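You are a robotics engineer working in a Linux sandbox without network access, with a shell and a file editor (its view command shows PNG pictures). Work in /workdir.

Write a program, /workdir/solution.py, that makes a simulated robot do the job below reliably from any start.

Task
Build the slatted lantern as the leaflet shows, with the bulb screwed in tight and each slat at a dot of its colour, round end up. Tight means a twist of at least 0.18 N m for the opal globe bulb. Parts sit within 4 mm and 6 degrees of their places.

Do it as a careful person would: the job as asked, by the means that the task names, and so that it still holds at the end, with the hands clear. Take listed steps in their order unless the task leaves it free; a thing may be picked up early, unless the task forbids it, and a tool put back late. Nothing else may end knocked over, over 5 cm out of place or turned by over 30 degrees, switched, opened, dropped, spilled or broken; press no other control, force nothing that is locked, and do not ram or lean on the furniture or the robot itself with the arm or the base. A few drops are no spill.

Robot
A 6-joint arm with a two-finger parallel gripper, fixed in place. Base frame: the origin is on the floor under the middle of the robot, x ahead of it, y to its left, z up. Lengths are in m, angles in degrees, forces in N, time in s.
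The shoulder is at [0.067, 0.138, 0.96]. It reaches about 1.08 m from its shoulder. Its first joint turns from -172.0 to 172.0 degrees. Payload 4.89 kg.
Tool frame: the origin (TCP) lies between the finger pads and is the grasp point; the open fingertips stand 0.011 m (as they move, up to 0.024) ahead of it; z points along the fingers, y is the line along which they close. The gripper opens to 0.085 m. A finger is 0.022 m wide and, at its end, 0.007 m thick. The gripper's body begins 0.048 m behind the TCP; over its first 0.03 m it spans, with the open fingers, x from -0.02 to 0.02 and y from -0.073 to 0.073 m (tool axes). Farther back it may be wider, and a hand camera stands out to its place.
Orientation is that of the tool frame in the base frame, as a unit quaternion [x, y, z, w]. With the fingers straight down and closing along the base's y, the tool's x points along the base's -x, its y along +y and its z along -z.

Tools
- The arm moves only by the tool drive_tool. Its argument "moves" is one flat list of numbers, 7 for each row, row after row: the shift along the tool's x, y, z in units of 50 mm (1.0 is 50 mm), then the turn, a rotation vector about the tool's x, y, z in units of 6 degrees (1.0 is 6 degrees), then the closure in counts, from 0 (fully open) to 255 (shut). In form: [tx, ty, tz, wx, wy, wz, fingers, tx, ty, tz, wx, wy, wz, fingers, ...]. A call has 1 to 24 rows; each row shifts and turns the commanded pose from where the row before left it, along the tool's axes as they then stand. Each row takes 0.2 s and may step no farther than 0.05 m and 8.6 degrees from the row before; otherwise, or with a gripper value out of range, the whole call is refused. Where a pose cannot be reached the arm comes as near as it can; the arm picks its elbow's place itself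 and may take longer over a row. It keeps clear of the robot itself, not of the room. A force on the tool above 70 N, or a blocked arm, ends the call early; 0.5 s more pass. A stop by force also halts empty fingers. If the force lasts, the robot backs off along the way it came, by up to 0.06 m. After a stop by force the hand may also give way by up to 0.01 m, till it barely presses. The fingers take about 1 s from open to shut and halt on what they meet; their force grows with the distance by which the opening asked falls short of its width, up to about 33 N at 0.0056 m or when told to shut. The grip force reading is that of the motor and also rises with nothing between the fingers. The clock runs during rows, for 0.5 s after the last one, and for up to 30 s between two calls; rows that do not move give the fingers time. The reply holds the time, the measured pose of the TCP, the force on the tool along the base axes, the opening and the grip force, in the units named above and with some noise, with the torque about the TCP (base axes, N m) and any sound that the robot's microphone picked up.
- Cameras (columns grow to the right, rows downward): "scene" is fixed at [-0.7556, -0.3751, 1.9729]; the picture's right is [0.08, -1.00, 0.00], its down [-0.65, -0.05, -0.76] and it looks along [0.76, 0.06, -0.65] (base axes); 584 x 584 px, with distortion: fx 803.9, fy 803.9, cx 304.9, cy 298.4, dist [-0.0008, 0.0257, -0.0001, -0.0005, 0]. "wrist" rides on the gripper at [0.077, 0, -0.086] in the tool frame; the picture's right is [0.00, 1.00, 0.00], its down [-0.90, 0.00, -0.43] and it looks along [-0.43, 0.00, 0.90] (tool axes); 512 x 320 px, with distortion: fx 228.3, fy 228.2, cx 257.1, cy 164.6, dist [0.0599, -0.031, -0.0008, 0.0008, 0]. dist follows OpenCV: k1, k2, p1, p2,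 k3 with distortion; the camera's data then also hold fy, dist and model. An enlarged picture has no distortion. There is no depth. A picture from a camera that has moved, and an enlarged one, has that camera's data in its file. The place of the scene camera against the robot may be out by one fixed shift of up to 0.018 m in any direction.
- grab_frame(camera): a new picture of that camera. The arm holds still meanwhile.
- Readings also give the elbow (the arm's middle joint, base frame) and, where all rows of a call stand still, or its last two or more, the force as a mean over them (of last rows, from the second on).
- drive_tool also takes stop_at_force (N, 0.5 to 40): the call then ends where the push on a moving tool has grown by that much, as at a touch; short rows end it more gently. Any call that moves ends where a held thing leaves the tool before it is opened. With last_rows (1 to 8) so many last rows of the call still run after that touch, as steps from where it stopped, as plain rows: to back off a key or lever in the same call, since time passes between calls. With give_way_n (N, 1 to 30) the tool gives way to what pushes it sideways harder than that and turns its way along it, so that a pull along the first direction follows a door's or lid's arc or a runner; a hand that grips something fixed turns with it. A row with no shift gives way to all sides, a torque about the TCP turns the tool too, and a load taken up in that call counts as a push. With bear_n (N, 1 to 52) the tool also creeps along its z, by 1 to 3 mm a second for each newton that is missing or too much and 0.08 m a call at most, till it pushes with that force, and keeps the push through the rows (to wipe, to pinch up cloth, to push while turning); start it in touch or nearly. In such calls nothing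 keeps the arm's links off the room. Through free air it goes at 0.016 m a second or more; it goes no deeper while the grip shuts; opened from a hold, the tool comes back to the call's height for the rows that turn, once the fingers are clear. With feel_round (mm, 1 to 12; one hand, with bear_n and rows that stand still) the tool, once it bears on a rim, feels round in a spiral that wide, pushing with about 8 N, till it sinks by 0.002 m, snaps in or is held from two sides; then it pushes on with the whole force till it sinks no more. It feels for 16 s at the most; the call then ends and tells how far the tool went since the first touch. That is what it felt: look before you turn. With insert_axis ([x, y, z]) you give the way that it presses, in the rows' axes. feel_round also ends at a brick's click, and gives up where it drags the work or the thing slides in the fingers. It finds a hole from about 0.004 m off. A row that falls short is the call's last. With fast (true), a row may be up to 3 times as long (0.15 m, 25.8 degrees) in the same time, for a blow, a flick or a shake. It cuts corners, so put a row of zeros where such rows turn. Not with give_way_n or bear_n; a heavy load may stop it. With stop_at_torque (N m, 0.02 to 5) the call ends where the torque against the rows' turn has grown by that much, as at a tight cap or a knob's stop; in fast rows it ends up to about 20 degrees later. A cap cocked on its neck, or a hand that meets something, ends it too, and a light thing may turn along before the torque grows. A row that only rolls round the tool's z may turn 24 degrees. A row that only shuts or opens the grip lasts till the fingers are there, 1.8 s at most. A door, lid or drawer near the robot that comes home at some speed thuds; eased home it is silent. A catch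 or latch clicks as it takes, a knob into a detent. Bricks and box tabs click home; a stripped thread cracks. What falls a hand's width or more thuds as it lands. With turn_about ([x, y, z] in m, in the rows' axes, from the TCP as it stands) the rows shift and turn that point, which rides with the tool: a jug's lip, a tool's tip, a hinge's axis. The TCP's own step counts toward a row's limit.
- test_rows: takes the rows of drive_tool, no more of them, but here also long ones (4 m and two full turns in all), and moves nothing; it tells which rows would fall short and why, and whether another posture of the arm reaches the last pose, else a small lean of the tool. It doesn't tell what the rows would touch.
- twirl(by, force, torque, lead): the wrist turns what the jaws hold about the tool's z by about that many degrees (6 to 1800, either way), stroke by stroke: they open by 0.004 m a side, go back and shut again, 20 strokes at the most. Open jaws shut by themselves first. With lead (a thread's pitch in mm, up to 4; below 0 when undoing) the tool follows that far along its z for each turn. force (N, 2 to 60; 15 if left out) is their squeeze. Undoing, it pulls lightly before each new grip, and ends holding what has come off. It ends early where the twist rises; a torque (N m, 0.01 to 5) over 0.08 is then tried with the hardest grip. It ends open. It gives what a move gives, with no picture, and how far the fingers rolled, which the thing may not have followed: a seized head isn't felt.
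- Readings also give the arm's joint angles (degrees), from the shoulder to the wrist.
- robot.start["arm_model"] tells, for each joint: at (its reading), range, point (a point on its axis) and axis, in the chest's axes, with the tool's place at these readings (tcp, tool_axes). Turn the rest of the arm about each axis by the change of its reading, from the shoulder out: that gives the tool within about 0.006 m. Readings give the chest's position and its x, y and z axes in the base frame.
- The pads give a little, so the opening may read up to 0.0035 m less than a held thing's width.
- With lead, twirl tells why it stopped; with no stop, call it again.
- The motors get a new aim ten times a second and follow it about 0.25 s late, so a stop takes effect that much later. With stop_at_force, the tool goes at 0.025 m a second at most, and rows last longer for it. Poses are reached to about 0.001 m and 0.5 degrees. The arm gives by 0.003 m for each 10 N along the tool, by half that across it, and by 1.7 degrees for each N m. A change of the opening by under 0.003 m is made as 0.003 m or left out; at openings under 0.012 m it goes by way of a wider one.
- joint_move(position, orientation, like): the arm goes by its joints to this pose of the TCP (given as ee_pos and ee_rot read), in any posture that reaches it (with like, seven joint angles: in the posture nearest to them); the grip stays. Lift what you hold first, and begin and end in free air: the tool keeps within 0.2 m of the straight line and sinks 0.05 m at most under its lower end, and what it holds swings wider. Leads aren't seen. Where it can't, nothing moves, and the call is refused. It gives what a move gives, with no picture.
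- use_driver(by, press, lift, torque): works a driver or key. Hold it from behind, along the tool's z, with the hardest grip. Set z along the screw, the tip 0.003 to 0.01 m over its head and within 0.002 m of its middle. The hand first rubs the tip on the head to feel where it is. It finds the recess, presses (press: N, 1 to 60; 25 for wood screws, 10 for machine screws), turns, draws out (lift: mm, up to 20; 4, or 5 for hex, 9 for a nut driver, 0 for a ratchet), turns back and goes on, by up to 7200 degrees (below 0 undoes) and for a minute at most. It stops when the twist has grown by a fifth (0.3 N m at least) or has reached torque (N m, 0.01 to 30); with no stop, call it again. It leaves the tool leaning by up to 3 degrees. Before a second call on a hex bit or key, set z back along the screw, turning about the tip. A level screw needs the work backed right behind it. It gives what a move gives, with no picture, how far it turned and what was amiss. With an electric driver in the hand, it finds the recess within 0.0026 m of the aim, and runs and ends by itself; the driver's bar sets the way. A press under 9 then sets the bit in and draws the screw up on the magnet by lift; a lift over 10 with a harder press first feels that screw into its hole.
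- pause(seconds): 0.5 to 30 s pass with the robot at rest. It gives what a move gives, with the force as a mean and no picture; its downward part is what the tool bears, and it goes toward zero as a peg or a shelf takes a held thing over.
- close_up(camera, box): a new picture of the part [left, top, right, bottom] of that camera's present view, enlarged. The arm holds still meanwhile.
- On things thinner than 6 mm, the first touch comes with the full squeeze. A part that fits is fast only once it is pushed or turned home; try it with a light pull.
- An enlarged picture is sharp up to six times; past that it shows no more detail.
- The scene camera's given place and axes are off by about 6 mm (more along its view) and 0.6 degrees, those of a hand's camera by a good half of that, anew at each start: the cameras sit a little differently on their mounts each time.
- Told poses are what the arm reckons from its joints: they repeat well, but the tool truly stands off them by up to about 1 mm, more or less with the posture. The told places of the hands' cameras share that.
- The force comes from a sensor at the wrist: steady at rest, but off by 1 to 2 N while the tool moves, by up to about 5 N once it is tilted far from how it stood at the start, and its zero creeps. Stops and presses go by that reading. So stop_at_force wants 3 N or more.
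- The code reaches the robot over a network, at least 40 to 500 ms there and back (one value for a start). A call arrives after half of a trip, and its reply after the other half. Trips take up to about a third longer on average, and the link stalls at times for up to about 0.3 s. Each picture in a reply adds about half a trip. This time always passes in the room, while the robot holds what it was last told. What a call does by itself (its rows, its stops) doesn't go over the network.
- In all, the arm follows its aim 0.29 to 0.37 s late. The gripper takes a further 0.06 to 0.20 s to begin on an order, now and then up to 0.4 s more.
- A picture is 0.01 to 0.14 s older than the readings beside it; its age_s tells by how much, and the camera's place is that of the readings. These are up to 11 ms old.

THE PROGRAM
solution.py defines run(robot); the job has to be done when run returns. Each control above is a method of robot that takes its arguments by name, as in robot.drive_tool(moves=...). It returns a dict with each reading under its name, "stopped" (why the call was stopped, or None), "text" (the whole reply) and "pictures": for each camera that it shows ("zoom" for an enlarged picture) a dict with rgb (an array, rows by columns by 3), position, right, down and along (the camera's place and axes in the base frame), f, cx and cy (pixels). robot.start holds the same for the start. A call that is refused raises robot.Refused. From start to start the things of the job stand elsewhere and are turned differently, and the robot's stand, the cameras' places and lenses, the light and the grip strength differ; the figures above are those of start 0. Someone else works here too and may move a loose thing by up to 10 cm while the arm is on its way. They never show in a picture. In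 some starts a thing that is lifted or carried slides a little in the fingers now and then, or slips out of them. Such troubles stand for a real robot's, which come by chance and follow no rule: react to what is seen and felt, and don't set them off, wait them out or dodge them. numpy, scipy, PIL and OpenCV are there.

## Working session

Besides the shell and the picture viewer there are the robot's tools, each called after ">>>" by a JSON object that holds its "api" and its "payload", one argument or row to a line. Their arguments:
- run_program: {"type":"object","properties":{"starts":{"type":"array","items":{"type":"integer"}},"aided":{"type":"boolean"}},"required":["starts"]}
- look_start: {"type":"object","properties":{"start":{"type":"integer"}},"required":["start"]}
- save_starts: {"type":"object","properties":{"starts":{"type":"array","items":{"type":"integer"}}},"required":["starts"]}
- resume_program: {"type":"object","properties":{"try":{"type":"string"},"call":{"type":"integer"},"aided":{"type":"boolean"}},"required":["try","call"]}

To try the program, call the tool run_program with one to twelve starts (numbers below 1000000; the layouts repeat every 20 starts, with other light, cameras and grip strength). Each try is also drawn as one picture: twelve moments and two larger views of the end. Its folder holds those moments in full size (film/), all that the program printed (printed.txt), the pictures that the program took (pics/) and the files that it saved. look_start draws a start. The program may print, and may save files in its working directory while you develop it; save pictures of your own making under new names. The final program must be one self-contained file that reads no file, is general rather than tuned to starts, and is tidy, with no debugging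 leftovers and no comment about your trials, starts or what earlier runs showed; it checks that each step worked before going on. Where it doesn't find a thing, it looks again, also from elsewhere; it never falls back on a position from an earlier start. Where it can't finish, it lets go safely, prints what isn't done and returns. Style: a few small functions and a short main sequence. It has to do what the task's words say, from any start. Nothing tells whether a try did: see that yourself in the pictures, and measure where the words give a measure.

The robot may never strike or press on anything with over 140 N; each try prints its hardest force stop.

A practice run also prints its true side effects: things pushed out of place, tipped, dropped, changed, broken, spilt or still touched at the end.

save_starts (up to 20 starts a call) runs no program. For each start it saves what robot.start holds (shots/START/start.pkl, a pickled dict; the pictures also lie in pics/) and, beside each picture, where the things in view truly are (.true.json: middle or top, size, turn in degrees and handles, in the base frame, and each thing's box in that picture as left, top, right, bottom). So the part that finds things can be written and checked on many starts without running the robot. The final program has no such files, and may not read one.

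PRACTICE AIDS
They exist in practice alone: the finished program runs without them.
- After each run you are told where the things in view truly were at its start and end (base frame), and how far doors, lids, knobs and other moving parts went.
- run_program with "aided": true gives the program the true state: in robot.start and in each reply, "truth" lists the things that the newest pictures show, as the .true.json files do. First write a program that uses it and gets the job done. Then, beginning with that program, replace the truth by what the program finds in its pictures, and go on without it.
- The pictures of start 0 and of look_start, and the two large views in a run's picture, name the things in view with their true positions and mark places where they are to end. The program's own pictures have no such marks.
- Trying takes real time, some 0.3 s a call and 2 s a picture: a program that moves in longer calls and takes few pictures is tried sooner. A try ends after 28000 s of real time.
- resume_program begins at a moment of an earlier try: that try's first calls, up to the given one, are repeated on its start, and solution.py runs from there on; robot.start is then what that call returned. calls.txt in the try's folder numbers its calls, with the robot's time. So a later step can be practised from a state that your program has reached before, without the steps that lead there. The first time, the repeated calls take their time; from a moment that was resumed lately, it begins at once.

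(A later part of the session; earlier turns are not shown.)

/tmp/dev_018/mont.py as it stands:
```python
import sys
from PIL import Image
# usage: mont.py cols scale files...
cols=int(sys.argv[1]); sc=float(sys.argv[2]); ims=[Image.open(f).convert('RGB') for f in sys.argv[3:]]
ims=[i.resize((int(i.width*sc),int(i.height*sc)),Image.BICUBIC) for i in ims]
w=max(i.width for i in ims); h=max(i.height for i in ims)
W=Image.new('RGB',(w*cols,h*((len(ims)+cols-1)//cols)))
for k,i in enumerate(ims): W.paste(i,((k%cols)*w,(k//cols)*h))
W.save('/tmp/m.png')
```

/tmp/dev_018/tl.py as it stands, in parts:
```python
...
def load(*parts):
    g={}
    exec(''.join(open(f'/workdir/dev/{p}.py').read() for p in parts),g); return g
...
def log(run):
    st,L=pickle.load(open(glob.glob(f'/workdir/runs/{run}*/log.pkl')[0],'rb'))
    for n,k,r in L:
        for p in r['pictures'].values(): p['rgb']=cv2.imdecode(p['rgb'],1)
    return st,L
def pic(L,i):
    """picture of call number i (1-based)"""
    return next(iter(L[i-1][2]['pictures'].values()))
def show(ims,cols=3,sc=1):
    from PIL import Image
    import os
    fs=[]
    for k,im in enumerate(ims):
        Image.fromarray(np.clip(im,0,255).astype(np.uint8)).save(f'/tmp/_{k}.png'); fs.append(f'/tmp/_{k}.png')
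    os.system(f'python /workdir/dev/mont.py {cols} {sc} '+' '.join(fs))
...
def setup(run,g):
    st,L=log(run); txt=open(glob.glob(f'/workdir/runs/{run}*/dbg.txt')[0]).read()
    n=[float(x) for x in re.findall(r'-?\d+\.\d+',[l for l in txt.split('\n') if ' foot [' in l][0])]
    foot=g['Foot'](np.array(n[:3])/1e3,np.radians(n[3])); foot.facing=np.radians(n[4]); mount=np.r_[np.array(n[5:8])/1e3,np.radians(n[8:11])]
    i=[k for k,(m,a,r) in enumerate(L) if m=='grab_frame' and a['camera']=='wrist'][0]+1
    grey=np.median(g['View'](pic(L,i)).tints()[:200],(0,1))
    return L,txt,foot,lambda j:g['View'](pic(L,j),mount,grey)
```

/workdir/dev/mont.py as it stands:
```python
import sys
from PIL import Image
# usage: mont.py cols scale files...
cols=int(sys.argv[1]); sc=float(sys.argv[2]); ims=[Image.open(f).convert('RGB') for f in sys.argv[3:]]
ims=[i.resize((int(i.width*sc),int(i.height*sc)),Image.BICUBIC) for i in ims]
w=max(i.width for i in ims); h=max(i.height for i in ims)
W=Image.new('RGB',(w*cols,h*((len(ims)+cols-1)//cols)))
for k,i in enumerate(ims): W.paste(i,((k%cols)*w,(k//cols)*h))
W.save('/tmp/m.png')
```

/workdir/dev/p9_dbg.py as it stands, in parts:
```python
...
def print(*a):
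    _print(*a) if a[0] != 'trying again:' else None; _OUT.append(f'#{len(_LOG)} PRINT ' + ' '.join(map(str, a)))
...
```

```bash
cd /workdir/dev; cat p4_build.py
```

```text
# ---------------------------------------------------------------- bulb, tube and lid

def pick_round(hand, foot, part):
    """Finds a round part, grips it and lifts it; returns where it stood."""
    rim = locate_round(survey(hand, foot), foot, part)
    hand.travel(rim + 0.07 * UP, downward(foot.facing), foot.board + 0.22)
    rim = measure_round(hand, part, rim)
    if rim is None:
        raise Trouble(f"the {part.name} is not where it was seen")
    hand.opening = min(part.width + 0.025, OPEN)
    hand.go(hand.aim * UP + rim * (1 - UP))
    if hand.feel(rim + part.grip * UP, 5, step=0.005):
        raise Trouble(f"the fingers met something on the way to the {part.name}")
    if abs(hand.grip(part.squeeze) - part.width) > 0.003:
        raise Trouble(f"the {part.name} is not between the fingers")
    dbg("gripped", hand=hand, name=part.name)
    hand.go(hand.aim + 0.04 * UP, step=0.01, rest=0)
    return rim


def set_round(hand, foot, part, short=0.0):
    """Carries the held part over the foot and lowers it till it rests."""
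    seat = foot.point(height=part.fitted + part.grip + short)
    hand.travel(seat + 0.04 * UP, downward(foot.facing), foot.board + 0.27 + 0.03 * (part is TUBE) - 0.03 * (part is BULB))
    dbg("hover", hand=hand, name=part.name)
    hand.look(hand.place - part.grip * UP, 1.8)
    touched = hand.feel(seat - 0.005 * UP, 10 if part is BULB else 5) or hand.force[2] > 3
    dbg("set", touched, (hand.place - seat) * 1e3, hand=hand, name=part.name)
    if not touched or abs(hand.place[2] - seat[2]) > 0.004 + 0.02 * (part is TUBE):
        raise Trouble(f"the {part.name} did not go into its seat")


def fit_bulb(hand, foot):
    stand = pick_round(hand, foot, BULB)
    set_round(hand, foot, BULB, THREAD_DEPTH)
    for _ in range(3):
        reading = hand.robot.twirl(by=900, force=15, torque=BULB_TWIST, lead=THREAD_PITCH)
        hand.take_reading(reading, "twirled")
        dbg("twirl", reading["fingers rolled"], hand.place * 1e3)
        if "torque asked" in (reading["stopped"] or ""):
            break
    hand.opening = 0.06
    hand.grip(0.06)
    hand.go(hand.at_height(foot.board + 0.16), turn=None)
    hand.go(foot.point(height=0.16), turn=downward(foot.facing))
    measure_round(hand, BULB, foot.point(height=BULB.fitted), 0.01)
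    look_inside(hand, foot)
    adjust(hand, foot, [sight_dots(hand, foot, 2.4, 0.01)], False)
    dbg("foot", foot.centre * 1e3, np.degrees(foot.angle))
    return stand


def fit_loose(hand, foot, part):
    stand = pick_round(hand, foot, part)
    set_round(hand, foot, part)
    hand.grip(min(part.width + 0.025, OPEN))
    hand.go(hand.aim + 0.07 * UP, rest=3)
    measure_round(hand, part, foot.point(height=part.fitted), 0.01)
    return stand


# ---------------------------------------------------------------- taking up a fallen slat

Grip = namedtuple("Grip", "place turn opening merit")


def wrist_joints(grip):
    """Where the wrist's three joints are at a grip."""
    way = grip.turn.apply(UP)
    last = grip.place - WRIST_BACK * way
    left = heading(np.arctan2(last[1], last[0]) + np.arccos(min(WRIST_RIGHT / np.hypot(*last[:2]), 1)))
    middle = last - WRIST_IN * np.cross(way, left) / np.linalg.norm(np.cross(way, left))
    return last, middle, middle - WRIST_RIGHT * left


def room(clutter, ground, grip):
    """The least gap round hand and wrist at a grip and on its last 4 cm there. The fingertips may touch the ground."""
    wide = HAND_Y + HAND_SPREAD * grip.opening
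    corners = np.vstack([np.stack([x * HAND_X, y * wide, HAND_Z], 1)[:-1] for x in (-1, 1) for y in (-1, 1)])
    gaps = [grip.place[2] + grip.turn.apply(corners)[:, 2].min() - ground + GRIP_DEPTH]
    balls = [(grip.place + grip.turn.apply(LENS - 0.01 * LENS_AXES[2]), 0.025)] + [(joint, WRIST_R) for joint in wrist_joints(grip)]
    gaps += [min(np.linalg.norm(clutter - ball, axis=1).min(), ball[2] - ground) - radius for ball, radius in balls]
    for back in (0.0, 0.02, 0.04):
        x, y, z = ((clutter - grip.place) @ grip.turn.as_matrix() + back * UP).T
        gaps.append(np.max([abs(x) - np.interp(z, HAND_Z, HAND_X), abs(y) - np.interp(z, HAND_Z, wide), z - FINGERTIP], 0).min())
    return min(gaps)


def handy(grip):
    """Whether the fingers point well enough down and the wrist is far from its stop."""
    yaw = (grip.turn * downward(0).inv()).as_euler("ZYX")[0]
    return np.cos(yaw - np.arctan2(grip.place[1], grip.place[0])) > -0.6 and grip.turn.apply(UP)[2] < -0.37


def workable(hand, stock, grips, gap, ground=np.inf):
    """The grips that leave this gap and are in reach, the best first."""
    clutter, board = stock.clutter(), stock.foot.board
    rated = [(room(clutter, min(ground, board), grip), grip) for grip in filter(handy, grips)]
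    for free, grip in sorted(rated, key=lambda pair: -min(pair[0], 0.01) - pair[1].merit):
        before = grip.place - 0.04 * grip.turn.apply(UP)
        if free > gap and hand.reaches(before * (1 - UP) + (board + 0.24) * UP, before, grip.place, turn=grip.turn):
            dbg("workable", len(rated), free * 1e3)
            yield grip


def face_grips(middle, turn):
    """Ways to take a slat by its faces from beyond its round end."""
    for overlap in (0.02, 0.03):
        for side in "xy":
            place = middle + turn.apply(UP) * (SLAT_L / 2 - overlap + FINGERTIP)
            yield Grip(place, turn * Rotation.from_euler(side, np.pi), 0.012, overlap / 10)


def edge_grips(middle, turn):
    """Ways to take a slat by its edges with the corners of the fingertips, which get under the edge of a flat one."""
    for along, slant, side in product(np.linspace(-0.06, 0.06, 13), (-60, -45, -30, -20, 20, 30, 45, 60), (-90, 90)):
        held = turn * Rotation.from_euler("XZ", [90 + slant, side], degrees=True)
        corner = min(held.apply([[x, 0, FINGERTIP] for x in (-HAND_X[-1], HAND_X[-1])]), key=lambda c: c @ turn.apply([0, 1, 0]))
        yield Grip(middle + turn.apply([0, -GRIP_DEPTH, along]) - corner, held, SLAT_W + 0.008, -abs(along) / 30 - abs(slant - 30) / 30000)


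def props(hand, stock):
    """Poses of a slat that leans on the lid's knob so that the hand can get at its round end."""
    clutter = stock.clutter()
    clutter = clutter[np.linalg.norm((clutter - stock.lid)[:, :2], axis=1) > LID.radius + 0.002]
    for way in heading(np.radians(np.arange(0, 360, 15))):
        turn = lying(np.sqrt(PROP_LENGTH ** 2 - KNOB_TOP ** 2) * way + KNOB_TOP * UP)
        middle = stock.lid + KNOB_TOP * UP - KNOB_R * way + turn.apply([0, SLAT_T, SLAT_L / 2 - PROP_LENGTH])
        x, _, z = turn.inv().apply(clutter - middle).T
        free = np.maximum(abs(x) - SLAT_W / 2, abs(z) - SLAT_L / 2).min() > 0.005
        if free and stock.on_board(middle - SLAT_L / 2 * turn.apply(UP)):
            if next(workable(hand, stock, face_grips(middle, turn), 0.004), None):
                yield middle, turn


def carried(grip, pose, goal):
    """The hand's pose when the slat in this grip has gone from one pose to another. Fingers near the vertical are best."""
    change = goal[1] * pose[1].inv()
    turn = change * grip.turn
    return Grip(goal[0] + change.apply(grip.place - pose[0]), turn, grip.opening, -turn.apply(UP)[2] / 200)


def approach(hand, foot, grip):
    """Comes down to just short of a grip, feeling its way."""
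    way = grip.turn.apply(UP)
    hand.travel(grip.place - 0.04 * way + 0.03 * UP, grip.turn, foot.board + 0.24)
    if hand.feel(grip.place - 0.04 * way, 5, step=0.005) or hand.feel(grip.place - 0.014 * way, 4, step=0.005):
        raise Trouble("the hand met something on its way down")


def take(hand, foot, grip, width, squeeze):
    """Closes the fingers on a slat at this grip, or on the ground short of it, and lifts it over all else."""
    hand.opening = grip.opening
    approach(hand, foot, grip)
    if hand.feel(grip.place, 3, step=0.001):
        hand.move(hand.aim - 0.001 * UP, rest=3)
    dbg("at grip", grip.turn.inv().apply(hand.place - grip.place) * 1e3, hand.force)
    if abs(hand.grip(squeeze) - width) > 0.0015:
        raise Trouble("the fallen slat is not between the fingers")
    dbg("taken", hand=hand, name="slat")
    taken = grip._replace(place=hand.place, turn=hand.turn)
    hand.go(hand.aim + 0.02 * UP, step=0.005, rest=0)
    hand.go(hand.at_height(foot.board + 0.24), step=0.03)
    return taken


def prop_up(hand, foot, stock, pose):
    """Takes a slat by its edges and leans it on the lid's knob; returns its pose there."""
    ground = pose[0][2] - SLAT_L / 2 * abs(pose[1].apply(UP)[2])
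    goals = list(props(hand, stock))
    plans = ((grip, goal) for gap in (0.005, 0.0) for grip in workable(hand, stock, edge_grips(*pose), gap, ground)
             for goal in sorted(goals, key=lambda goal: -carried(grip, pose, goal).merit)
             if next(workable(hand, stock, [carried(grip, pose, goal)], gap), None))
    grip, goal = next(plans, (None, None))
    if grip is None:
        raise Trouble("there is no room to take up the fallen slat")
    dbg("edge grip", len(goals), pose[1].inv().apply(grip.place - pose[0]) * 1e3, "tilt", np.degrees(np.arccos(-grip.turn.apply(UP)[2])), "way", np.degrees(np.arctan2(*goal[1].apply(UP)[1::-1]) - foot.facing))
    rest = carried(take(hand, foot, grip, SLAT_W, SLAT_W - 0.003), pose, goal)
    approach(hand, foot, rest)
    hand.feel(rest.place - 0.001 * UP, 3)
    dbg("laid", (hand.place - rest.place) * 1e3, hand.force, hand=hand, name="slat")
    hand.grip(grip.opening)
    hand.go(hand.aim - 0.04 * rest.turn.apply(UP), step=0.01, rest=0)
    hand.go(hand.at_height(foot.board + 0.22), rest=0)
    return goal


def rescue_slat(hand, foot, stock, colour):
    """Takes up a fallen slat so that it hangs from the fingers by its round end; returns how far it reaches."""
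    pose = find_fallen(hand, foot, stock, colour)
    for _ in range(3):
        grip = next(workable(hand, stock, face_grips(*pose), 0.001), None)
        if grip:
            taken = take(hand, foot, grip, SLAT_T, 0.0)
            hand.go(hand.aim, turn=downward((taken.turn * downward(0).inv()).as_euler("ZYX")[0]))
            return np.linalg.norm(pose[0] - taken.place) + SLAT_L / 2
        pose = measure_fallen(hand, foot, stock, colour, *prop_up(hand, foot, stock, pose))
        if pose is None:
            break
    raise Trouble(f"the fallen {colour} slat could not be taken up")


# ---------------------------------------------------------------- slats

def draw_slat(hand, foot, stock, colour, slot):
    """Draws the nearest slat of this colour out of its holder; returns how far it reaches from the TCP."""
    hand.opening = 0.0135
    stock.slats[colour].sort(key=lambda top: -np.linalg.norm(top - foot.slot(slot)))
    found = measure_slat(hand, foot, colour, stock.slats[colour].pop())
    if found is None:
        raise Trouble(f"the {colour} slat is not where it was seen")
    top, yaw = found
    hand.go(top + 0.032 * UP, turn=downward(yaw))
    if hand.feel(hand.at_height(foot.board + SLAT_REACH), 5, step=0.005):
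        raise Trouble("the fingers met something on the way to the slat")
    if not 0.001 < hand.grip(0.0) < 0.003:
        raise Trouble("the slat is not between the fingers")
    dbg("gripped", hand=hand, name="slat")
    hand.go(hand.aim + TIP_HEIGHT * UP, step=0.0125)
    return SLAT_REACH


def aim_tip(hand, foot, slot, tip):
    """Steers the slat's lower end over the slot, going by the slot's own dot."""
    outward = heading(foot.angle_of(slot))
    steps = np.array([[x, y, 0] for x in range(-12, 13) for y in range(-12, 13)]) / 1e3
    for _ in range(4):
        view = hand.look(foot.slot(slot, DOT_RING), 6)
        dot, radius, misfit = fit_circle(view, foot.slot(slot, DOT_RING), DOT_R, 0.0022)
        left = (dot - (DOT_RING - SLOT_RING) * outward - hand.place - hand.turn.apply(tip)) * (1 - UP)
        dbg("aim", (dot - foot.slot(slot, DOT_RING))[:2] * 1e3, radius * 1e3, misfit * 1e3, left @ outward * 1e3, np.cross(outward, left)[2] * 1e3)
        if misfit > 0.0002 or abs(radius - DOT_R) > 0.0004:
            raise Trouble("the slot's dot is not to be seen")
        if abs(left @ outward) < 0.0006 and np.linalg.norm(left) < 0.0009:
            return
        rest = left - steps
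        hand.go(hand.aim + steps[(np.linalg.norm(rest, axis=1) + np.abs(rest @ outward)).argmin()], rest=4)


def insert_slat(hand, foot, stock, slot, reach):
    """Carries the held slat low round the others, brings it in from outside the ring and lowers it into the slot."""
    turn = downward(nearest_turn(foot.angle_of(slot) + np.pi / 2, foot.facing, np.pi))
    outside = foot.slot(slot, 0.078) * (1 - UP)
    reach = see_reach(hand, reach)
    start = hand.at_height(max(hand.aim[2], foot.board + TIP_HEIGHT + reach))
    dbg("carry")
    hand.go(start, *stock.free_path(start, outside), step=0.025, rest=0)
    hand.go(hand.aim, turn=turn, rest=3)
    dbg("held", hand=hand, name="slat")
    reach = see_reach(hand, reach)
    for _ in range(4):
        height = foot.board + TIP_HEIGHT + reach
        hand.go(hand.at_height(height), outside + height * UP, turn=turn, step=0.02, rest=3)
        tip = see_tip(hand, reach)
        hand.go((foot.slot(slot) - turn.apply(tip)) * (1 - UP) + height * UP, step=0.015, rest=0)
        if not hand.feel(hand.at_height(foot.centre[2] + reach + 0.005), 5, step=0.005):
            aim_tip(hand, foot, slot, tip)
            hand.feel(hand.at_height(foot.centre[2] + reach - 0.014), 9)
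        depth = foot.centre[2] + reach - hand.place[2]
        dbg("inserted", depth * 1e3, hand.force, hand=hand, name="slat")
        if depth > 0.011:
            hand.grip(0.0085)
            hand.go(hand.at_height(foot.board + 0.2), step=0.02, rest=0)
            return
        reach -= depth
    raise Trouble("the slat does not go into its slot")


def let_go(hand, foot):
    """Lowers what the fingers hold till it touches, opens them and draws the hand up."""
    if 0.001 < hand.width and hand.opening < hand.width - 0.001:
        hand.feel(hand.at_height(foot.board + 0.02), 4, step=0.005)
    hand.grip(min(hand.width + 0.012, OPEN))
    hand.move(hand.at_height(max(hand.aim[2], foot.board + 0.24)), step=0.02)


def fit_slats(hand, foot, stands):
    """Fills the slots colour by colour. A fallen slat is taken up first; if that fails, it waits for the others."""
    stock = Stock(hand, foot, stands)
    failures = dict.fromkeys(COLOURS, 0)
    for _ in range(30):
        due = [colour for colour in COLOURS if stock.empty(colour) and (stock.slats[colour] or failures[colour] < 3)]
        if not due:
            break
        colour = due[0]
        slot = stock.empty(colour)[0]
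        fallen = len(stock.slats[colour]) < len(stock.empty(colour)) and failures[colour] < 3
        dbg("SLOT", slot, colour, "RESCUE" * fallen)
        try:
            reach = rescue_slat(hand, foot, stock, colour) if fallen else draw_slat(hand, foot, stock, colour, slot)
            insert_slat(hand, foot, stock, slot, reach)
        except Trouble as trouble:
            print("trying again:", trouble)
            dbg("LOST", hand=hand, name="slat")
            let_go(hand, foot)
        before, stock.filled = stock.filled, standing_slots(hand, foot)
        if stock.filled.sum() != before.sum() + 1:
            failures[colour] += fallen
            stock.review(hand)
        elif not fallen:
            failures = {colour: min(count, 2) for colour, count in failures.items()}
    if not stock.filled.all():
        raise Trouble(f"{12 - stock.filled.sum()} of the slats are not in their slots")


def run(robot):
    hand = Hand(robot)
    try:
        foot = find_foot(hand)
        dbg("foot", foot.centre * 1e3, np.degrees(foot.angle), np.degrees(foot.facing), hand.mount[:3] * 1e3, np.degrees(hand.mount[3:]))
        stands = [fit_bulb(hand, foot), fit_loose(hand, foot, TUBE)]
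        fit_slats(hand, foot, stands)
        fit_loose(hand, foot, LID)
    except Trouble as trouble:
        print("not done:", trouble)
        dbg("end", hand=hand, name="")
        hand.look()
```

```bash
cd /workdir/dev; cat p9_dbg.py; cat ev.sh; cat tl.py; ls /workdir /workdir/dev
```

```text
import pickle
_LOG, _OUT, _N = [], [], [0]
def _fmt(x):
    if isinstance(x, np.ndarray): return '[' + ' '.join(f'{v:.2f}' for v in x.ravel()) + ']'
    if isinstance(x, (float, np.floating)): return f'{x:.2f}'
    return str(x)
_ARM, _WHEN, _RNG = [False], [None], np.random.default_rng()
DROP = DROP_RATE
def dbg(*a, hand=None, name=None):
    if a[0] == 'SLOT':
        _WHEN[0] = _RNG.choice(['gripped'] + ['carry'] * 5) if _RNG.random() < DROP and not a[3] else None
    if a[0] == _WHEN[0]:
        _ARM[0], _WHEN[0] = a[0], None
    s = f'#{len(_LOG)} ' + ' '.join(map(_fmt, a))
    if hand is not None:
        s += f' | w {hand.width * 1e3:.1f} p {_fmt(hand.place * 1e3)}'
        if 'truth' in hand.robot.raw.start or hand.robot.aided:
            r = hand.robot.grab_frame(camera='wrist')
            T = [t for t in r.get('truth', []) if name in t['name'] and 'centre' in t]
            if T:
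                t = min(T, key=lambda t: np.linalg.norm(t['centre'] - hand.place - hand.turn.apply([0, 0, 0.05])))
                s += f" TRUE {t['name']} inhand {_fmt(hand.turn.inv().apply(t['centre'] - hand.place) * 1e3)} tilt {t.get('tilt')} yaw {t.get('yaw')}"
    _OUT.append(s)
class _Rec:
    def __init__(s, r): s.raw = r; s.start = r.start; s.Refused = r.Refused; s.aided = 'truth' in r.start; s.truth = []
    def __getattr__(s, n):
        def call(**k):
            drop = n == 'drive_tool' and _ARM[0]
            if drop:
                _ARM[0] = False
                m = np.array(k['moves']).reshape(-1, 7); row = _RNG.integers(2, 5) if drop == 'gripped' else _RNG.integers(0, max(1, len(m) - 1))
                m = m[:row + 3]; m[row:, 6] = np.maximum(m[row:, 6] - 40, 0); k['moves'] = [float(x) for x in m.ravel()]
            r = getattr(s.raw, n)(**k)
            if drop:
                r = dict(r, stopped=f'TEST drop {drop} row {row}: the held thing left the tool', gripper_width=0.0)
            q = dict(r); s.truth = r.get('truth') or s.truth
            q['pictures'] = {c: dict(p, rgb=cv2.imencode('.png', p['rgb'])[1]) for c, p in r.get('pictures', {}).items()}
            _LOG.append((n, k, q))
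            if r.get('stopped'): _OUT.append(f'#{len(_LOG)} STOP {r["stopped"][:50]}')
            for key in r:
                if 'sound' in key or 'heard' in key: _OUT.append(f'#{len(_LOG)} {key} {r[key]}')
            return r
        return call
_run = run
_print = print
def print(*a):
    _print(*a) if a[0] != 'trying again:' else None; _OUT.append(f'#{len(_LOG)} PRINT ' + ' '.join(map(str, a)))
def run(robot):
    try:
        _run(_Rec(robot))
    finally:
        pickle.dump((robot.start, _LOG), open('log.pkl', 'wb'))
        open('dbg.txt', 'w').write('\n'.join(_OUT) + '\n')
# key events of runs
for d in /workdir/runs/$1*; do echo "== $(basename $d)"; grep -v -E '^#[0-9]+ (aim|tip|fit|round|streak|workable|standing|stock|slat|gripped|held|carry|foot|hover|set|twirl|STOP|LOST|heard|taken|end)( |$)' $d/dbg.txt | grep -v 'inserted 1[2-5]' | grep -v -E 'SLOT [0-9]+ [a-z]+ $' | sed 's/PRINT trying again: /! /; s/the hand did not arrive //; s/: the held thing left the tool//; s/ | w .*//' | cut -c1-${2:-150}; done
import sys,pickle,json,time,glob
sys.path.insert(0,'/workdir/dev')
import numpy as np
np.set_printoptions(precision=2,suppress=True,linewidth=200)
def load(*parts):
    g={}
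    exec(''.join(open(f'/workdir/dev/{p}.py').read() for p in parts),g); return g
U=np.array([1,-1,0])/2**.5; V=np.array([1,1,0])/2**.5
SL={'red':[(40,172),(-40,-130),(-40,130),(40,-172)],'plain':[(-40,-172),(-40,-214),(40,-214),(-40,172)],'blue':[(40,130),(40,214),(40,-130),(-40,214)]}
import cv2
def log(run):
    st,L=pickle.load(open(glob.glob(f'/workdir/runs/{run}*/log.pkl')[0],'rb'))
    for n,k,r in L:
        for p in r['pictures'].values(): p['rgb']=cv2.imdecode(p['rgb'],1)
    return st,L
def pic(L,i):
    """picture of call number i (1-based)"""
    return next(iter(L[i-1][2]['pictures'].values()))
def show(ims,cols=3,sc=1):
    from PIL import Image
    import os
    fs=[]
    for k,im in enumerate(ims):
        Image.fromarray(np.clip(im,0,255).astype(np.uint8)).save(f'/tmp/_{k}.png'); fs.append(f'/tmp/_{k}.png')
    os.system(f'python /workdir/dev/mont.py {cols} {sc} '+' '.join(fs))
def sub(f,a,b,n=1):
    s=open(f'/workdir/dev/{f}.py').read(); assert a in s,(f,a); open(f'/workdir/dev/{f}.py','w').write(s.replace(a,b) if n==0 else s.replace(a,b,n))
import re
def setup(run,g):
    st,L=log(run); txt=open(glob.glob(f'/workdir/runs/{run}*/dbg.txt')[0]).read()
    n=[float(x) for x in re.findall(r'-?\d+\.\d+',[l for l in txt.split('\n') if ' foot [' in l][0])]
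    foot=g['Foot'](np.array(n[:3])/1e3,np.radians(n[3])); foot.facing=np.radians(n[4]); mount=np.r_[np.array(n[5:8])/1e3,np.radians(n[8:11])]
    i=[k for k,(m,a,r) in enumerate(L) if m=='grab_frame' and a['camera']=='wrist'][0]+1
    grey=np.median(g['View'](pic(L,i)).tints()[:200],(0,1))
    return L,txt,foot,lambda j:g['View'](pic(L,j),mount,grey)
/workdir:
__pycache__
dev
pics
runs
shots
solution.py
start0

/workdir/dev:
base.py
cal0.py
ev.sh
mk.sh
mont.py
p1_view.py
p2_hand.py
p3_find.py
p3b_fallen.py
p4_build.py
p9_dbg.py
pics.py
replay.py
tl.py
x_pinch.py
x_round.py
```

View /workdir/start0/pics/000_scene.png

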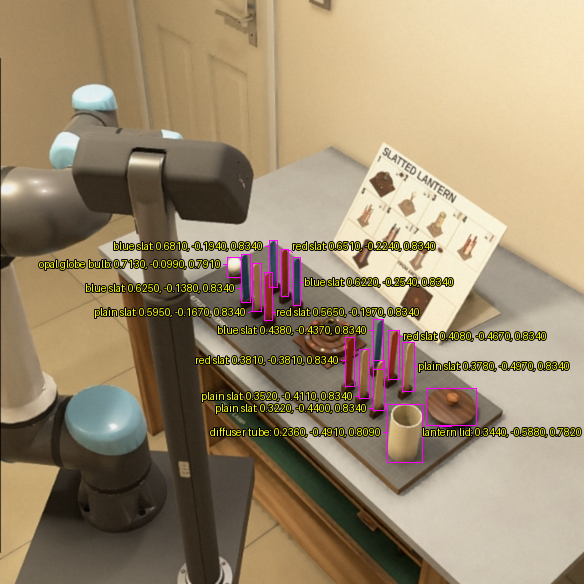

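```bash
cd /workdir; ls runs | tail -30; sh dev/ev.sh 026 170 | head -150; cat /tmp/f2.py
```

```text
018_start15
018_start4
019_start1
019_start10
019_start13
019_start15
020_start0
020_start13
020_start15
020_start2
020_start3
020_start5
021_start0
021_start2
021_start3
022_start0
022_start2
022_start3
022_start5
022_start6
022_start8
023_start6
024_start6
025_start6
026_start0
026_start2
026_start3
026_start5
026_start6
026_start7
== 026_start0
== 026_start2
#103 ! (TEST drop carry row 2)
#120 SLOT 1 red RESCUE
#140 fallen red 0.46 [545.32 -220.57 779.17] tilt 76.94 way -121.99 true [([0.545, -0.222, 0.778], 77)]
#154 edge grip 4 [0.00 20.84 -52.30] tilt 6.94 way 225.02
#159 at grip [0.40 0.22 -0.09] [0.00 0.40 1.00]
#168 laid [0.12 -0.20 0.79] [-0.10 0.40 2.10]
#180 fallen red 0.85 [408.19 -550.74 795.71] tilt 62.06 way -178.75 true [([0.408, -0.552, 0.795], 62)]
#186 at grip [-0.73 0.21 -1.10] [1.00 0.10 -0.80]
#218 ! (TEST drop carry row 2)
#260 SLOT 4 red RESCUE
#280 fallen red 0.82 [476.04 -269.80 760.34] tilt 90.11 way 51.69 true [([0.476, -0.271, 0.76], 90)]
#290 ! there is no room to take up the fallen slat
#307 SLOT 4 red RESCUE
#327 fallen red 0.81 [475.97 -269.61 760.59] tilt 90.16 way 51.59 true [([0.476, -0.271, 0.76], 90)]
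#339 ! there is no room to take up the fallen slat
#356 SLOT 4 red RESCUE
#376 fallen red 0.81 [475.96 -269.77 760.57] tilt 90.01 way 51.70 true [([0.476, -0.271, 0.76], 90)]
#386 ! there is no room to take up the fallen slat
#430 SLOT 10 red RESCUE
#450 fallen red 0.83 [476.01 -269.69 760.33] tilt 90.22 way 51.61 true [([0.476, -0.271, 0.76], 90)]
#460 ! there is no room to take up the fallen slat
#504 SLOT 10 red RESCUE
#524 fallen red 0.86 [476.03 -269.63 760.15] tilt 90.22 way 51.64 true [([0.476, -0.271, 0.76], 90)]
#536 ! there is no room to take up the fallen slat
#578 SLOT 10 red RESCUE
#598 fallen red 0.81 [475.95 -269.66 760.78] tilt 89.83 way 51.67 true [([0.476, -0.271, 0.76], 90)]
#613 edge grip 4 [-0.00 20.84 -57.70] tilt 20.17 way -104.98
#619 at grip [-0.10 -0.45 -3.82] [0.40 0.80 4.00]
#630 laid [1.32 0.28 0.28] [-0.50 1.30 1.70]
#642 fallen red 0.86 [406.49 -534.58 794.19] tilt 63.35 way -150.21 true [([0.406, -0.536, 0.794], 63)]
#648 at grip [-0.07 0.26 -0.82] [1.00 1.00 0.00]
#707 ! (TEST drop carry row 7)
#724 SLOT 11 plain RESCUE
#744 fallen plain 0.34 [510.87 -351.75 827.28] tilt 22.28 way 42.81 true [([0.511, -0.353, 0.829], 22)]
#762 edge grip 4 [0.00 16.28 14.85] tilt 7.72 way 225.02
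#767 at grip [-0.63 -0.68 -0.73] [0.00 -0.10 1.00]
#777 laid [0.72 -0.16 -0.47] [0.60 -0.10 -0.10]
#789 fallen plain 0.77 [409.85 -549.27 794.88] tilt 62.46 way -179.62 true [([0.409, -0.55, 0.794], 63)]
#795 at grip [-0.27 0.58 -0.47] [1.30 0.00 -0.70]
#906 ! (TEST drop carry row 2)
#923 SLOT 9 blue RESCUE
#943 fallen blue 0.95 [596.19 -209.35 764.29] tilt 86.99 way -162.99 true [([0.596, -0.21, 0.764], 87)]
#961 edge grip 4 [0.00 20.85 -2.22] tilt 33.01 way -104.98
#966 at grip [0.90 -0.22 0.57] [-0.30 0.80 1.70]
#976 laid [-0.44 -0.47 -0.68] [-0.20 1.10 1.60]
#988 fallen blue 0.95 [404.76 -535.55 794.18] tilt 62.70 way -150.41 true [([0.404, -0.537, 0.794], 63)]
#994 at grip [0.25 0.26 -0.62] [0.80 1.00 -0.40]
== 026_start3
== 026_start5
#104 ! (TEST drop carry row 2)
#257 ! (TEST drop carry row 3)
#274 SLOT 8 plain RESCUE
#294 fallen plain 0.04 [493.76 -311.93 791.11] tilt 139.22 way 60.27 true [([0.611, -0.612, 0.768], 90)]
#302 fallen plain 0.11 [613.16 -609.12 758.04] tilt 95.65 way -18.83 true [([0.611, -0.612, 0.768], 90)]
#310 fallen plain 0.02 [574.22 -244.50 828.97] tilt 155.29 way 74.32 true [([0.611, -0.612, 0.768], 90)]
#310 ! a plain slat is nowhere to be seen
#327 SLOT 8 plain RESCUE
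#347 fallen plain 0.01 [682.15 -129.56 879.61] tilt 149.86 way 77.88 true [([0.611, -0.612, 0.768], 90)]
#355 fallen plain 0.21 [684.50 -747.46 745.13] tilt 128.74 way -102.90 true [([0.611, -0.612, 0.768], 90)]
#420 ! there is no room to take up the fallen slat
#437 SLOT 4 red RESCUE
#457 fallen red 0.50 [602.17 -357.39 760.71] tilt 89.85 way -138.68 true [([0.603, -0.356, 0.76], 90)]
#473 edge grip 3 [0.00 20.84 -47.70] tilt 20.15 way -104.99
#479 at grip [-0.07 -0.34 -3.41] [-0.10 0.10 3.00]
#488 laid [2.52 1.61 0.49] [1.60 -0.50 -1.40]
#500 fallen red 0.74 [478.95 -678.61 793.35] tilt 116.77 way 29.43 true [([0.478, -0.678, 0.793], 64)]
#515 edge grip 3 [-0.00 20.85 -57.78] tilt 56.77 way -104.99
#520 at grip [0.54 -0.41 -1.58] [2.00 0.10 -1.40]
#523 ! (stopped in row 5; the commanded pose is now the measured one)
#527 PRINT not done: (out of reach)
== 026_start6
#155 ! (TEST drop gripped row 3)
#183 ! (TEST drop carry row 1)
#204 ! the red slat is not where it was seen
#225 ! the red slat is not where it was seen
#246 ! the red slat is not where it was seen
#267 ! the red slat is not where it was seen
#284 SLOT 7 red RESCUE
#304 fallen red 0.58 [534.59 -407.94 834.56] tilt 11.44 way 41.49 true [([0.534, -0.409, 0.833], 11)]
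#324 edge grip 4 [-0.00 16.28 24.85] tilt 18.56 way -120.00
#329 at grip [-0.37 0.11 -0.18] [-0.10 -0.30 -1.00]
#339 laid [0.21 -1.35 -0.97] [-0.80 0.00 0.00]
#351 fallen red 0.72 [482.14 -542.29 794.57] tilt 63.54 way -164.17 true [([0.482, -0.543, 0.793], 63)]
#357 at grip [-0.86 0.37 -0.26] [-3.10 0.40 -0.30]
#630 PRINT not done: the lid is not where it was seen
== 026_start7
from tl import *
g=load('p1_view','p2_hand','p3_find','p3b_fallen'); F=[]; g['dbg']=lambda *a,**k:F.append(a[2:]); R=g['Rotation']; UP=g['UP']
ims=[]
for f in sorted(glob.glob('/tmp/fall_*.pkl')):
  last=[]
  for d in pickle.load(open(f,'rb')):
    if any(np.linalg.norm(d['m']-m)<.003 for m in last): continue
    last.append(d['m'])
    views=[g['View'](*v) for v in d['views']]; maps=[g['fallen_map'](v,d['colour'],d['bodies']) for v in views]
    l,m,t=g['fit_fallen'](views,maps,d['m'],g['lying'](R.from_quat(d['t']).apply(UP)),[.004])
    s,m,t=g['fit_fallen'](views,[v.tints() for v in views],m,t,[.003,.0015])
    T=min(d['truth'],key=lambda x:np.linalg.norm(x['centre']-m),default=dict(centre=np.zeros(3),tilt=0,yaw=0)); w=t.apply(UP)
    print(d['run'][4:],d['i'],d['colour'],'like %.2f score %.2f'%(l,s),np.array(F[-1]),'err',(m-T['centre'])*1e3,'old',(d['old'][1]-T['centre'])*1e3,'tilt %.1f/%d'%(np.degrees(np.arccos(w[2])),T['tilt']),'yaw %.1f'%((np.degrees(np.arctan2(w[1],w[0]))-T['yaw']+45)%90-45))
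    im=views[1].rgb.copy(); 
    for p in views[1].project(m+t.apply(g['slat_rim'](np.zeros(1))[0])): cv2.circle(im,tuple(int(x) for x in p),1,(0,255,0),-1)
    cv2.putText(im,str(d['i']),(4,22),0,.8,(255,0,255),2); ims.append(im)
show(ims,5,.5)
```

```bash
cd /workdir/dev; cat > /tmp/a.py <<'E'
from tl import *
g=load('p1_view','p2_hand','p3_find','p3b_fallen')
L,txt,foot,view=setup('026_start6',g)
print('\n'.join(l[:170] for l in txt.split('\n')[:22]))
print('\n'.join(l[:170] for l in txt.split('\n')[-6:]))
idx=[k+1 for k,(m,a,r) in enumerate(L) if m=='grab_frame' and a['camera']=='wrist']
print(idx[:40], idx[-12:])
show([pic(L,i)['rgb'] for i in (idx[-7],idx[-2],idx[-1],len(L)-2 if L[-3][2]['pictures'] else len(L)-1)],2,1)
E
/tmp/py /tmp/a.py; cat /workdir/runs/026_start6/printed.txt | tail; ls /workdir/runs/026_start6
```

```text
#18 foot [625.51 -298.97 786.29] 15.00 -45.00 [1.80 0.72 3.36] [0.29 -0.01 -0.08]
#33 round bulb 0.97 [820.85 -62.78 805.29] 18.00 0.08
#36 gripped | w 33.7 p [821.60 -62.10 811.00] TRUE opal globe bulb inhand [1.13 -1.12 20.00] tilt 3 yaw -135.0
#40 hover | w 33.7 p [626.20 -298.20 898.30] TRUE opal globe bulb inhand [0.22 -1.47 19.30] tilt 3 yaw -135.0
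#43 STOP stopped in row 24: the force on the tool changed b
#43 set True [0.29 -1.33 -0.69] | w 33.7 p [625.80 -300.30 857.60] TRUE opal globe bulb inhand [0.75 -0.42 18.60] tilt 0 yaw -135.0
#45 STOP the twist at the wrist rose to the torque asked fo
#45 twirl 534.00 [625.20 -300.10 855.60]
#49 round bulb 0.99 [626.20 -299.63 849.29] 17.94 0.12
#51 foot [625.43 -299.00 786.21] 16.56
#66 round tube 0.75 [343.30 -455.18 858.21] 26.52 0.06
#69 gripped | w 56.4 p [343.80 -455.60 849.90] TRUE diffuser tube inhand [1.05 0.01 40.90] tilt 0 yaw -135.0
#73 hover | w 56.4 p [625.30 -299.30 915.30] TRUE diffuser tube inhand [1.20 -0.55 41.30] tilt 0 yaw -135.0
#76 STOP stopped in row 22: the force on the tool changed b
#76 set True [0.27 -1.10 0.69] | w 56.4 p [625.70 -300.10 875.90] TRUE diffuser tube inhand [1.41 0.40 40.89] tilt 0 yaw -135.0
#80 round tube 0.70 [625.99 -299.22 884.21] 26.58 0.03
#92 stock {'red': 4, 'plain': 4, 'blue': 4}
#92 SLOT 1 red 
#96 slat red [671.69 -161.23 908.69] -45.29 0.00 0.78
#99 gripped | w 2.0 p [671.50 -160.80 898.40] TRUE red slat inhand [-0.75 0.60 64.40] tilt 0 yaw -45.0
#102 tip 140.00 -1.40 1.48 1.07
#102 carry
#610 inserted 14.11 [0.90 -0.50 0.80] | w 2.0 p [636.20 -340.10 912.10] TRUE blue slat inhand [0.18 0.03 64.10] tilt 0 yaw 16.0
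#615 standing [1.00 1.00 1.00 1.00 1.00 1.00 1.00 1.00 1.00 1.00 1.00 1.00]
#630 round lid 0.23 [480.76 -532.01 775.21] 49.73 1.62
#630 PRINT not done: the lid is not where it was seen
#630 end | w 85.3 p [449.00 -550.40 844.20] TRUE lantern lid inhand [-21.80 47.69 62.12] tilt 0 yaw -139.0

[4, 20, 22, 24, 26, 28, 30, 37, 41, 44, 53, 55, 57, 59, 61, 63, 70, 74, 77, 82, 84, 86, 88, 90, 92, 100, 105, 117, 129, 134, 142, 154, 156, 162, 164, 166, 168, 170, 172, 180] [584, 596, 601, 611, 617, 619, 621, 623, 625, 627, 631, 632]
not done: the lid is not where it was seen
calls.txt
dbg.txt
film
film.png
log.pkl
pics
printed.txt
solution.py
```

View /tmp/m.png

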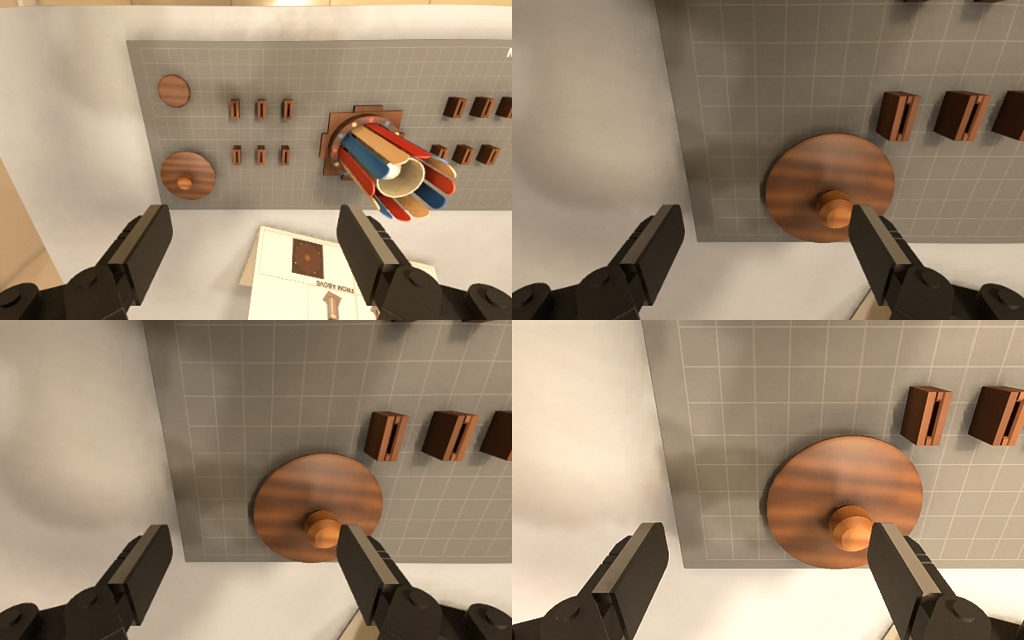

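```bash
cd /workdir/runs; for d in 0*; do f=$d/dbg.txt; [ -f $f ] || continue; if grep -q 'left the tool' $f; then awk -v d=$d '/gripped/{g=$0} /left the tool|STOP.*held/{ if (g !~ /slat/ && g ~ /w (56|33|23|5[0-9])/) print d, substr(g,1,60), "->", substr($0,1,90)}' $f; fi; done | head; grep -l 'tube' */printed.txt | head; grep -h -E 'set (True|False)' 01[3-9]*/dbg.txt 02*/dbg.txt | awk '{w=int($(NF>10?9:9)); print}' | sed -E 's/.*set (True|False) \[([^]]*)\] \| w ([0-9]+).*/\3 \1 \2/' | sort -k1,1n -k5,5n | awk '{k=$1; n[k]++; if(!(k in lo)||$5<lo[k])lo[k]=$5; if(!(k in hi)||$5>hi[k])hi[k]=$5; if ($5>2||$5<-2) print} END{for(k in n) print "w",k,n[k],lo[k],hi[k]}'
```

```text
019_start15 #229 gripped | w 56.5 p [413.80 -455.50 849.00] TRUE diffuse -> #232 STOP stopped in row 7: the held thing left the tool; th
019_start15 #229 gripped | w 56.5 p [413.80 -455.50 849.00] TRUE diffuse -> #232 LOST the hand did not arrive (stopped in row 7: the held thing left the tool; the com
003_start1/printed.txt
008_start4/printed.txt
020_start13/printed.txt
33 True 0.79 -0.34 -2.06
33 True 0.83 1.16 11.18
33 True 0.20 0.88 13.37
56 True 0.10 -0.21 4.69
56 True 0.40 -0.06 5.85
w 23 23 -1.57 0.18
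w 24 2 0.54 1.06
w 33 44 -2.06 13.37
w 56 41 0.17 5.85
```

```bash
cd /workdir/runs; grep -h -E 'round (lid|tube|bulb)' 02[026]*/dbg.txt | awk '{print $3,$4,$7,$8,$9}' | sort | awk '{printf "%s; ", $0} NR%5==0{print ""}' | cut -c1-200 | head -30; cat /tmp/py; grep -n "twirl" 026_start0/calls.txt | head -3; cd ../dev; cat > /tmp/a.py <<'E'
from tl import *
st,L=log('026_start0')
for n,k,r in L:
    if n=='twirl': print(r['text']); print([x for x in r])
E
/tmp/py /tmp/a.py
```

```text
bulb 0.94 805.01] 18.11 0.10; bulb 0.94 805.07] 18.10 0.11; bulb 0.94 805.11] 18.11 0.10; bulb 0.95 804.69] 18.04 0.10; bulb 0.95 804.73] 18.01 0.09; 
bulb 0.95 804.76] 18.01 0.08; bulb 0.95 804.93] 17.99 0.12; bulb 0.95 805.08] 18.14 0.11; bulb 0.96 804.82] 17.95 0.09; bulb 0.96 804.86] 17.95 0.09; 
bulb 0.96 804.98] 17.94 0.09; bulb 0.96 805.11] 18.19 0.12; bulb 0.96 805.12] 17.97 0.13; bulb 0.96 805.14] 18.13 0.14; bulb 0.97 805.05] 18.05 0.10; 
bulb 0.97 805.29] 18.00 0.08; bulb 0.97 805.50] 17.94 0.11; bulb 0.99 805.52] 18.03 0.07; bulb 0.99 848.69] 17.97 0.11; bulb 0.99 848.73] 17.97 0.13; 
bulb 0.99 848.76] 17.97 0.15; bulb 0.99 848.82] 17.95 0.14; bulb 0.99 848.86] 17.99 0.11; bulb 0.99 848.93] 17.98 0.12; bulb 0.99 848.98] 17.91 0.11; 
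bulb 0.99 849.01] 17.97 0.13; bulb 0.99 849.07] 17.96 0.13; bulb 0.99 849.11] 17.99 0.12; bulb 0.99 849.29] 17.94 0.12; bulb 0.99 849.52] 17.98 0.10; 
bulb 1.00 849.05] 17.93 0.11; bulb 1.00 849.08] 18.04 0.15; bulb 1.00 849.11] 18.05 0.12; bulb 1.00 849.12] 17.94 0.13; bulb 1.00 849.14] 18.04 0.14; 
bulb 1.00 849.50] 17.97 0.12; lid 0.21 775.35] 49.53 1.60; lid 0.23 775.21] 49.73 1.62; lid 0.71 916.72] 49.37 0.10; lid 0.72 917.65] 49.31 0.06; 
lid 0.74 917.04] 49.41 0.11; lid 0.74 917.44] 49.26 0.09; lid 0.75 917.24] 49.32 0.08; lid 0.75 917.42] 49.27 0.11; lid 0.76 916.65] 49.40 0.08; 
lid 0.76 916.90] 49.34 0.08; lid 0.76 916.94] 49.42 0.08; lid 0.76 916.95] 49.36 0.08; lid 0.76 916.97] 49.33 0.11; lid 0.77 916.97] 49.33 0.07; 
lid 0.78 916.63] 49.40 0.08; lid 1.00 774.63] 49.66 0.08; lid 1.00 774.65] 49.66 0.11; lid 1.00 774.72] 49.70 0.12; lid 1.00 774.90] 49.65 0.08; 
lid 1.00 774.94] 49.77 0.10; lid 1.00 774.95] 49.71 0.11; lid 1.00 774.97] 49.63 0.12; lid 1.00 774.97] 49.71 0.15; lid 1.00 775.04] 49.74 0.10; 
lid 1.00 775.24] 49.62 0.10; lid 1.00 775.42] 49.52 0.14; lid 1.00 775.44] 49.53 0.17; lid 1.00 775.65] 49.68 0.13; tube 0.68 883.72] 26.54 0.02; 
tube 0.69 883.63] 26.56 0.03; tube 0.69 883.65] 26.56 0.02; tube 0.69 883.94] 26.58 0.03; tube 0.69 883.95] 26.55 0.02; tube 0.69 884.24] 26.55 0.03; 
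tube 0.70 883.97] 26.54 0.04; tube 0.70 884.04] 26.58 0.03; tube 0.70 884.10] 26.60 0.02; tube 0.70 884.21] 26.58 0.03; tube 0.71 883.70] 26.52 0.02; 
tube 0.71 883.90] 26.54 0.03; tube 0.72 883.97] 26.53 0.02; tube 0.73 858.24] 26.46 0.05; tube 0.73 884.65] 26.48 0.04; tube 0.74 857.72] 26.46 0.03; 
tube 0.74 858.11] 26.51 0.05; tube 0.74 884.35] 26.35 0.06; tube 0.74 884.42] 26.35 0.06; tube 0.74 884.44] 26.37 0.06; tube 0.75 857.63] 26.40 0.04; 
tube 0.75 857.65] 26.39 0.04; tube 0.75 858.10] 26.52 0.03; tube 0.75 858.21] 26.52 0.06; tube 0.76 857.70] 26.39 0.04; tube 0.76 857.90] 26.40 0.04; 
tube 0.76 857.94] 26.49 0.04; tube 0.76 857.95] 26.41 0.03; tube 0.76 857.97] 26.39 0.03; tube 0.76 857.97] 26.46 0.05; tube 0.76 858.04] 26.44 0.03; 
tube 0.78 858.65] 26.39 0.05; tube 0.81 858.35] 26.12 0.07; tube 0.81 858.42] 26.16 0.07; tube 0.81 858.44] 26.15 0.08; 
#!/bin/bash
PYTHONPATH=$PYTHONPATH:/workdir/dev exec python "$@"
45:45 147.7 s twirl
time_s: 147.7
ee_pos: [0.5194, -0.3359, 0.8565]
ee_rot: [0.392, 0.92, 0.005, 0.005]
contact_force: [0.0, -0.6, -0.1]
mean force: [0.03, -0.71, -0.09]
moment: [0.09, 0.0, 0.01]
gripper_width: 0.0487
grip_force: 0.0
joint angles: [-50.1, 21.5, 0.0, 109.6, 131.3, 89.2, -3.9]
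elbow: [0.1652, -0.115, 1.3548]
chest position: [0.0001, 0.0, 0.9599]
chest axes: [[1.0, 0.0, 0.0], [0.0, 1.0, 0.0], [0.0, 0.0, 1.0]]
fingers rolled: 521.0
strokes: 6
stopped: the twist at the wrist rose to the torque asked for
['stopped', 'text', 'time_s', 'ee_pos', 'ee_rot', 'contact_force', 'mean force', 'moment', 'gripper_width', 'grip_force', 'joint angles', 'elbow', 'chest position', 'chest axes', 'fingers rolled', 'strokes', 'truth', 'pictures']
```

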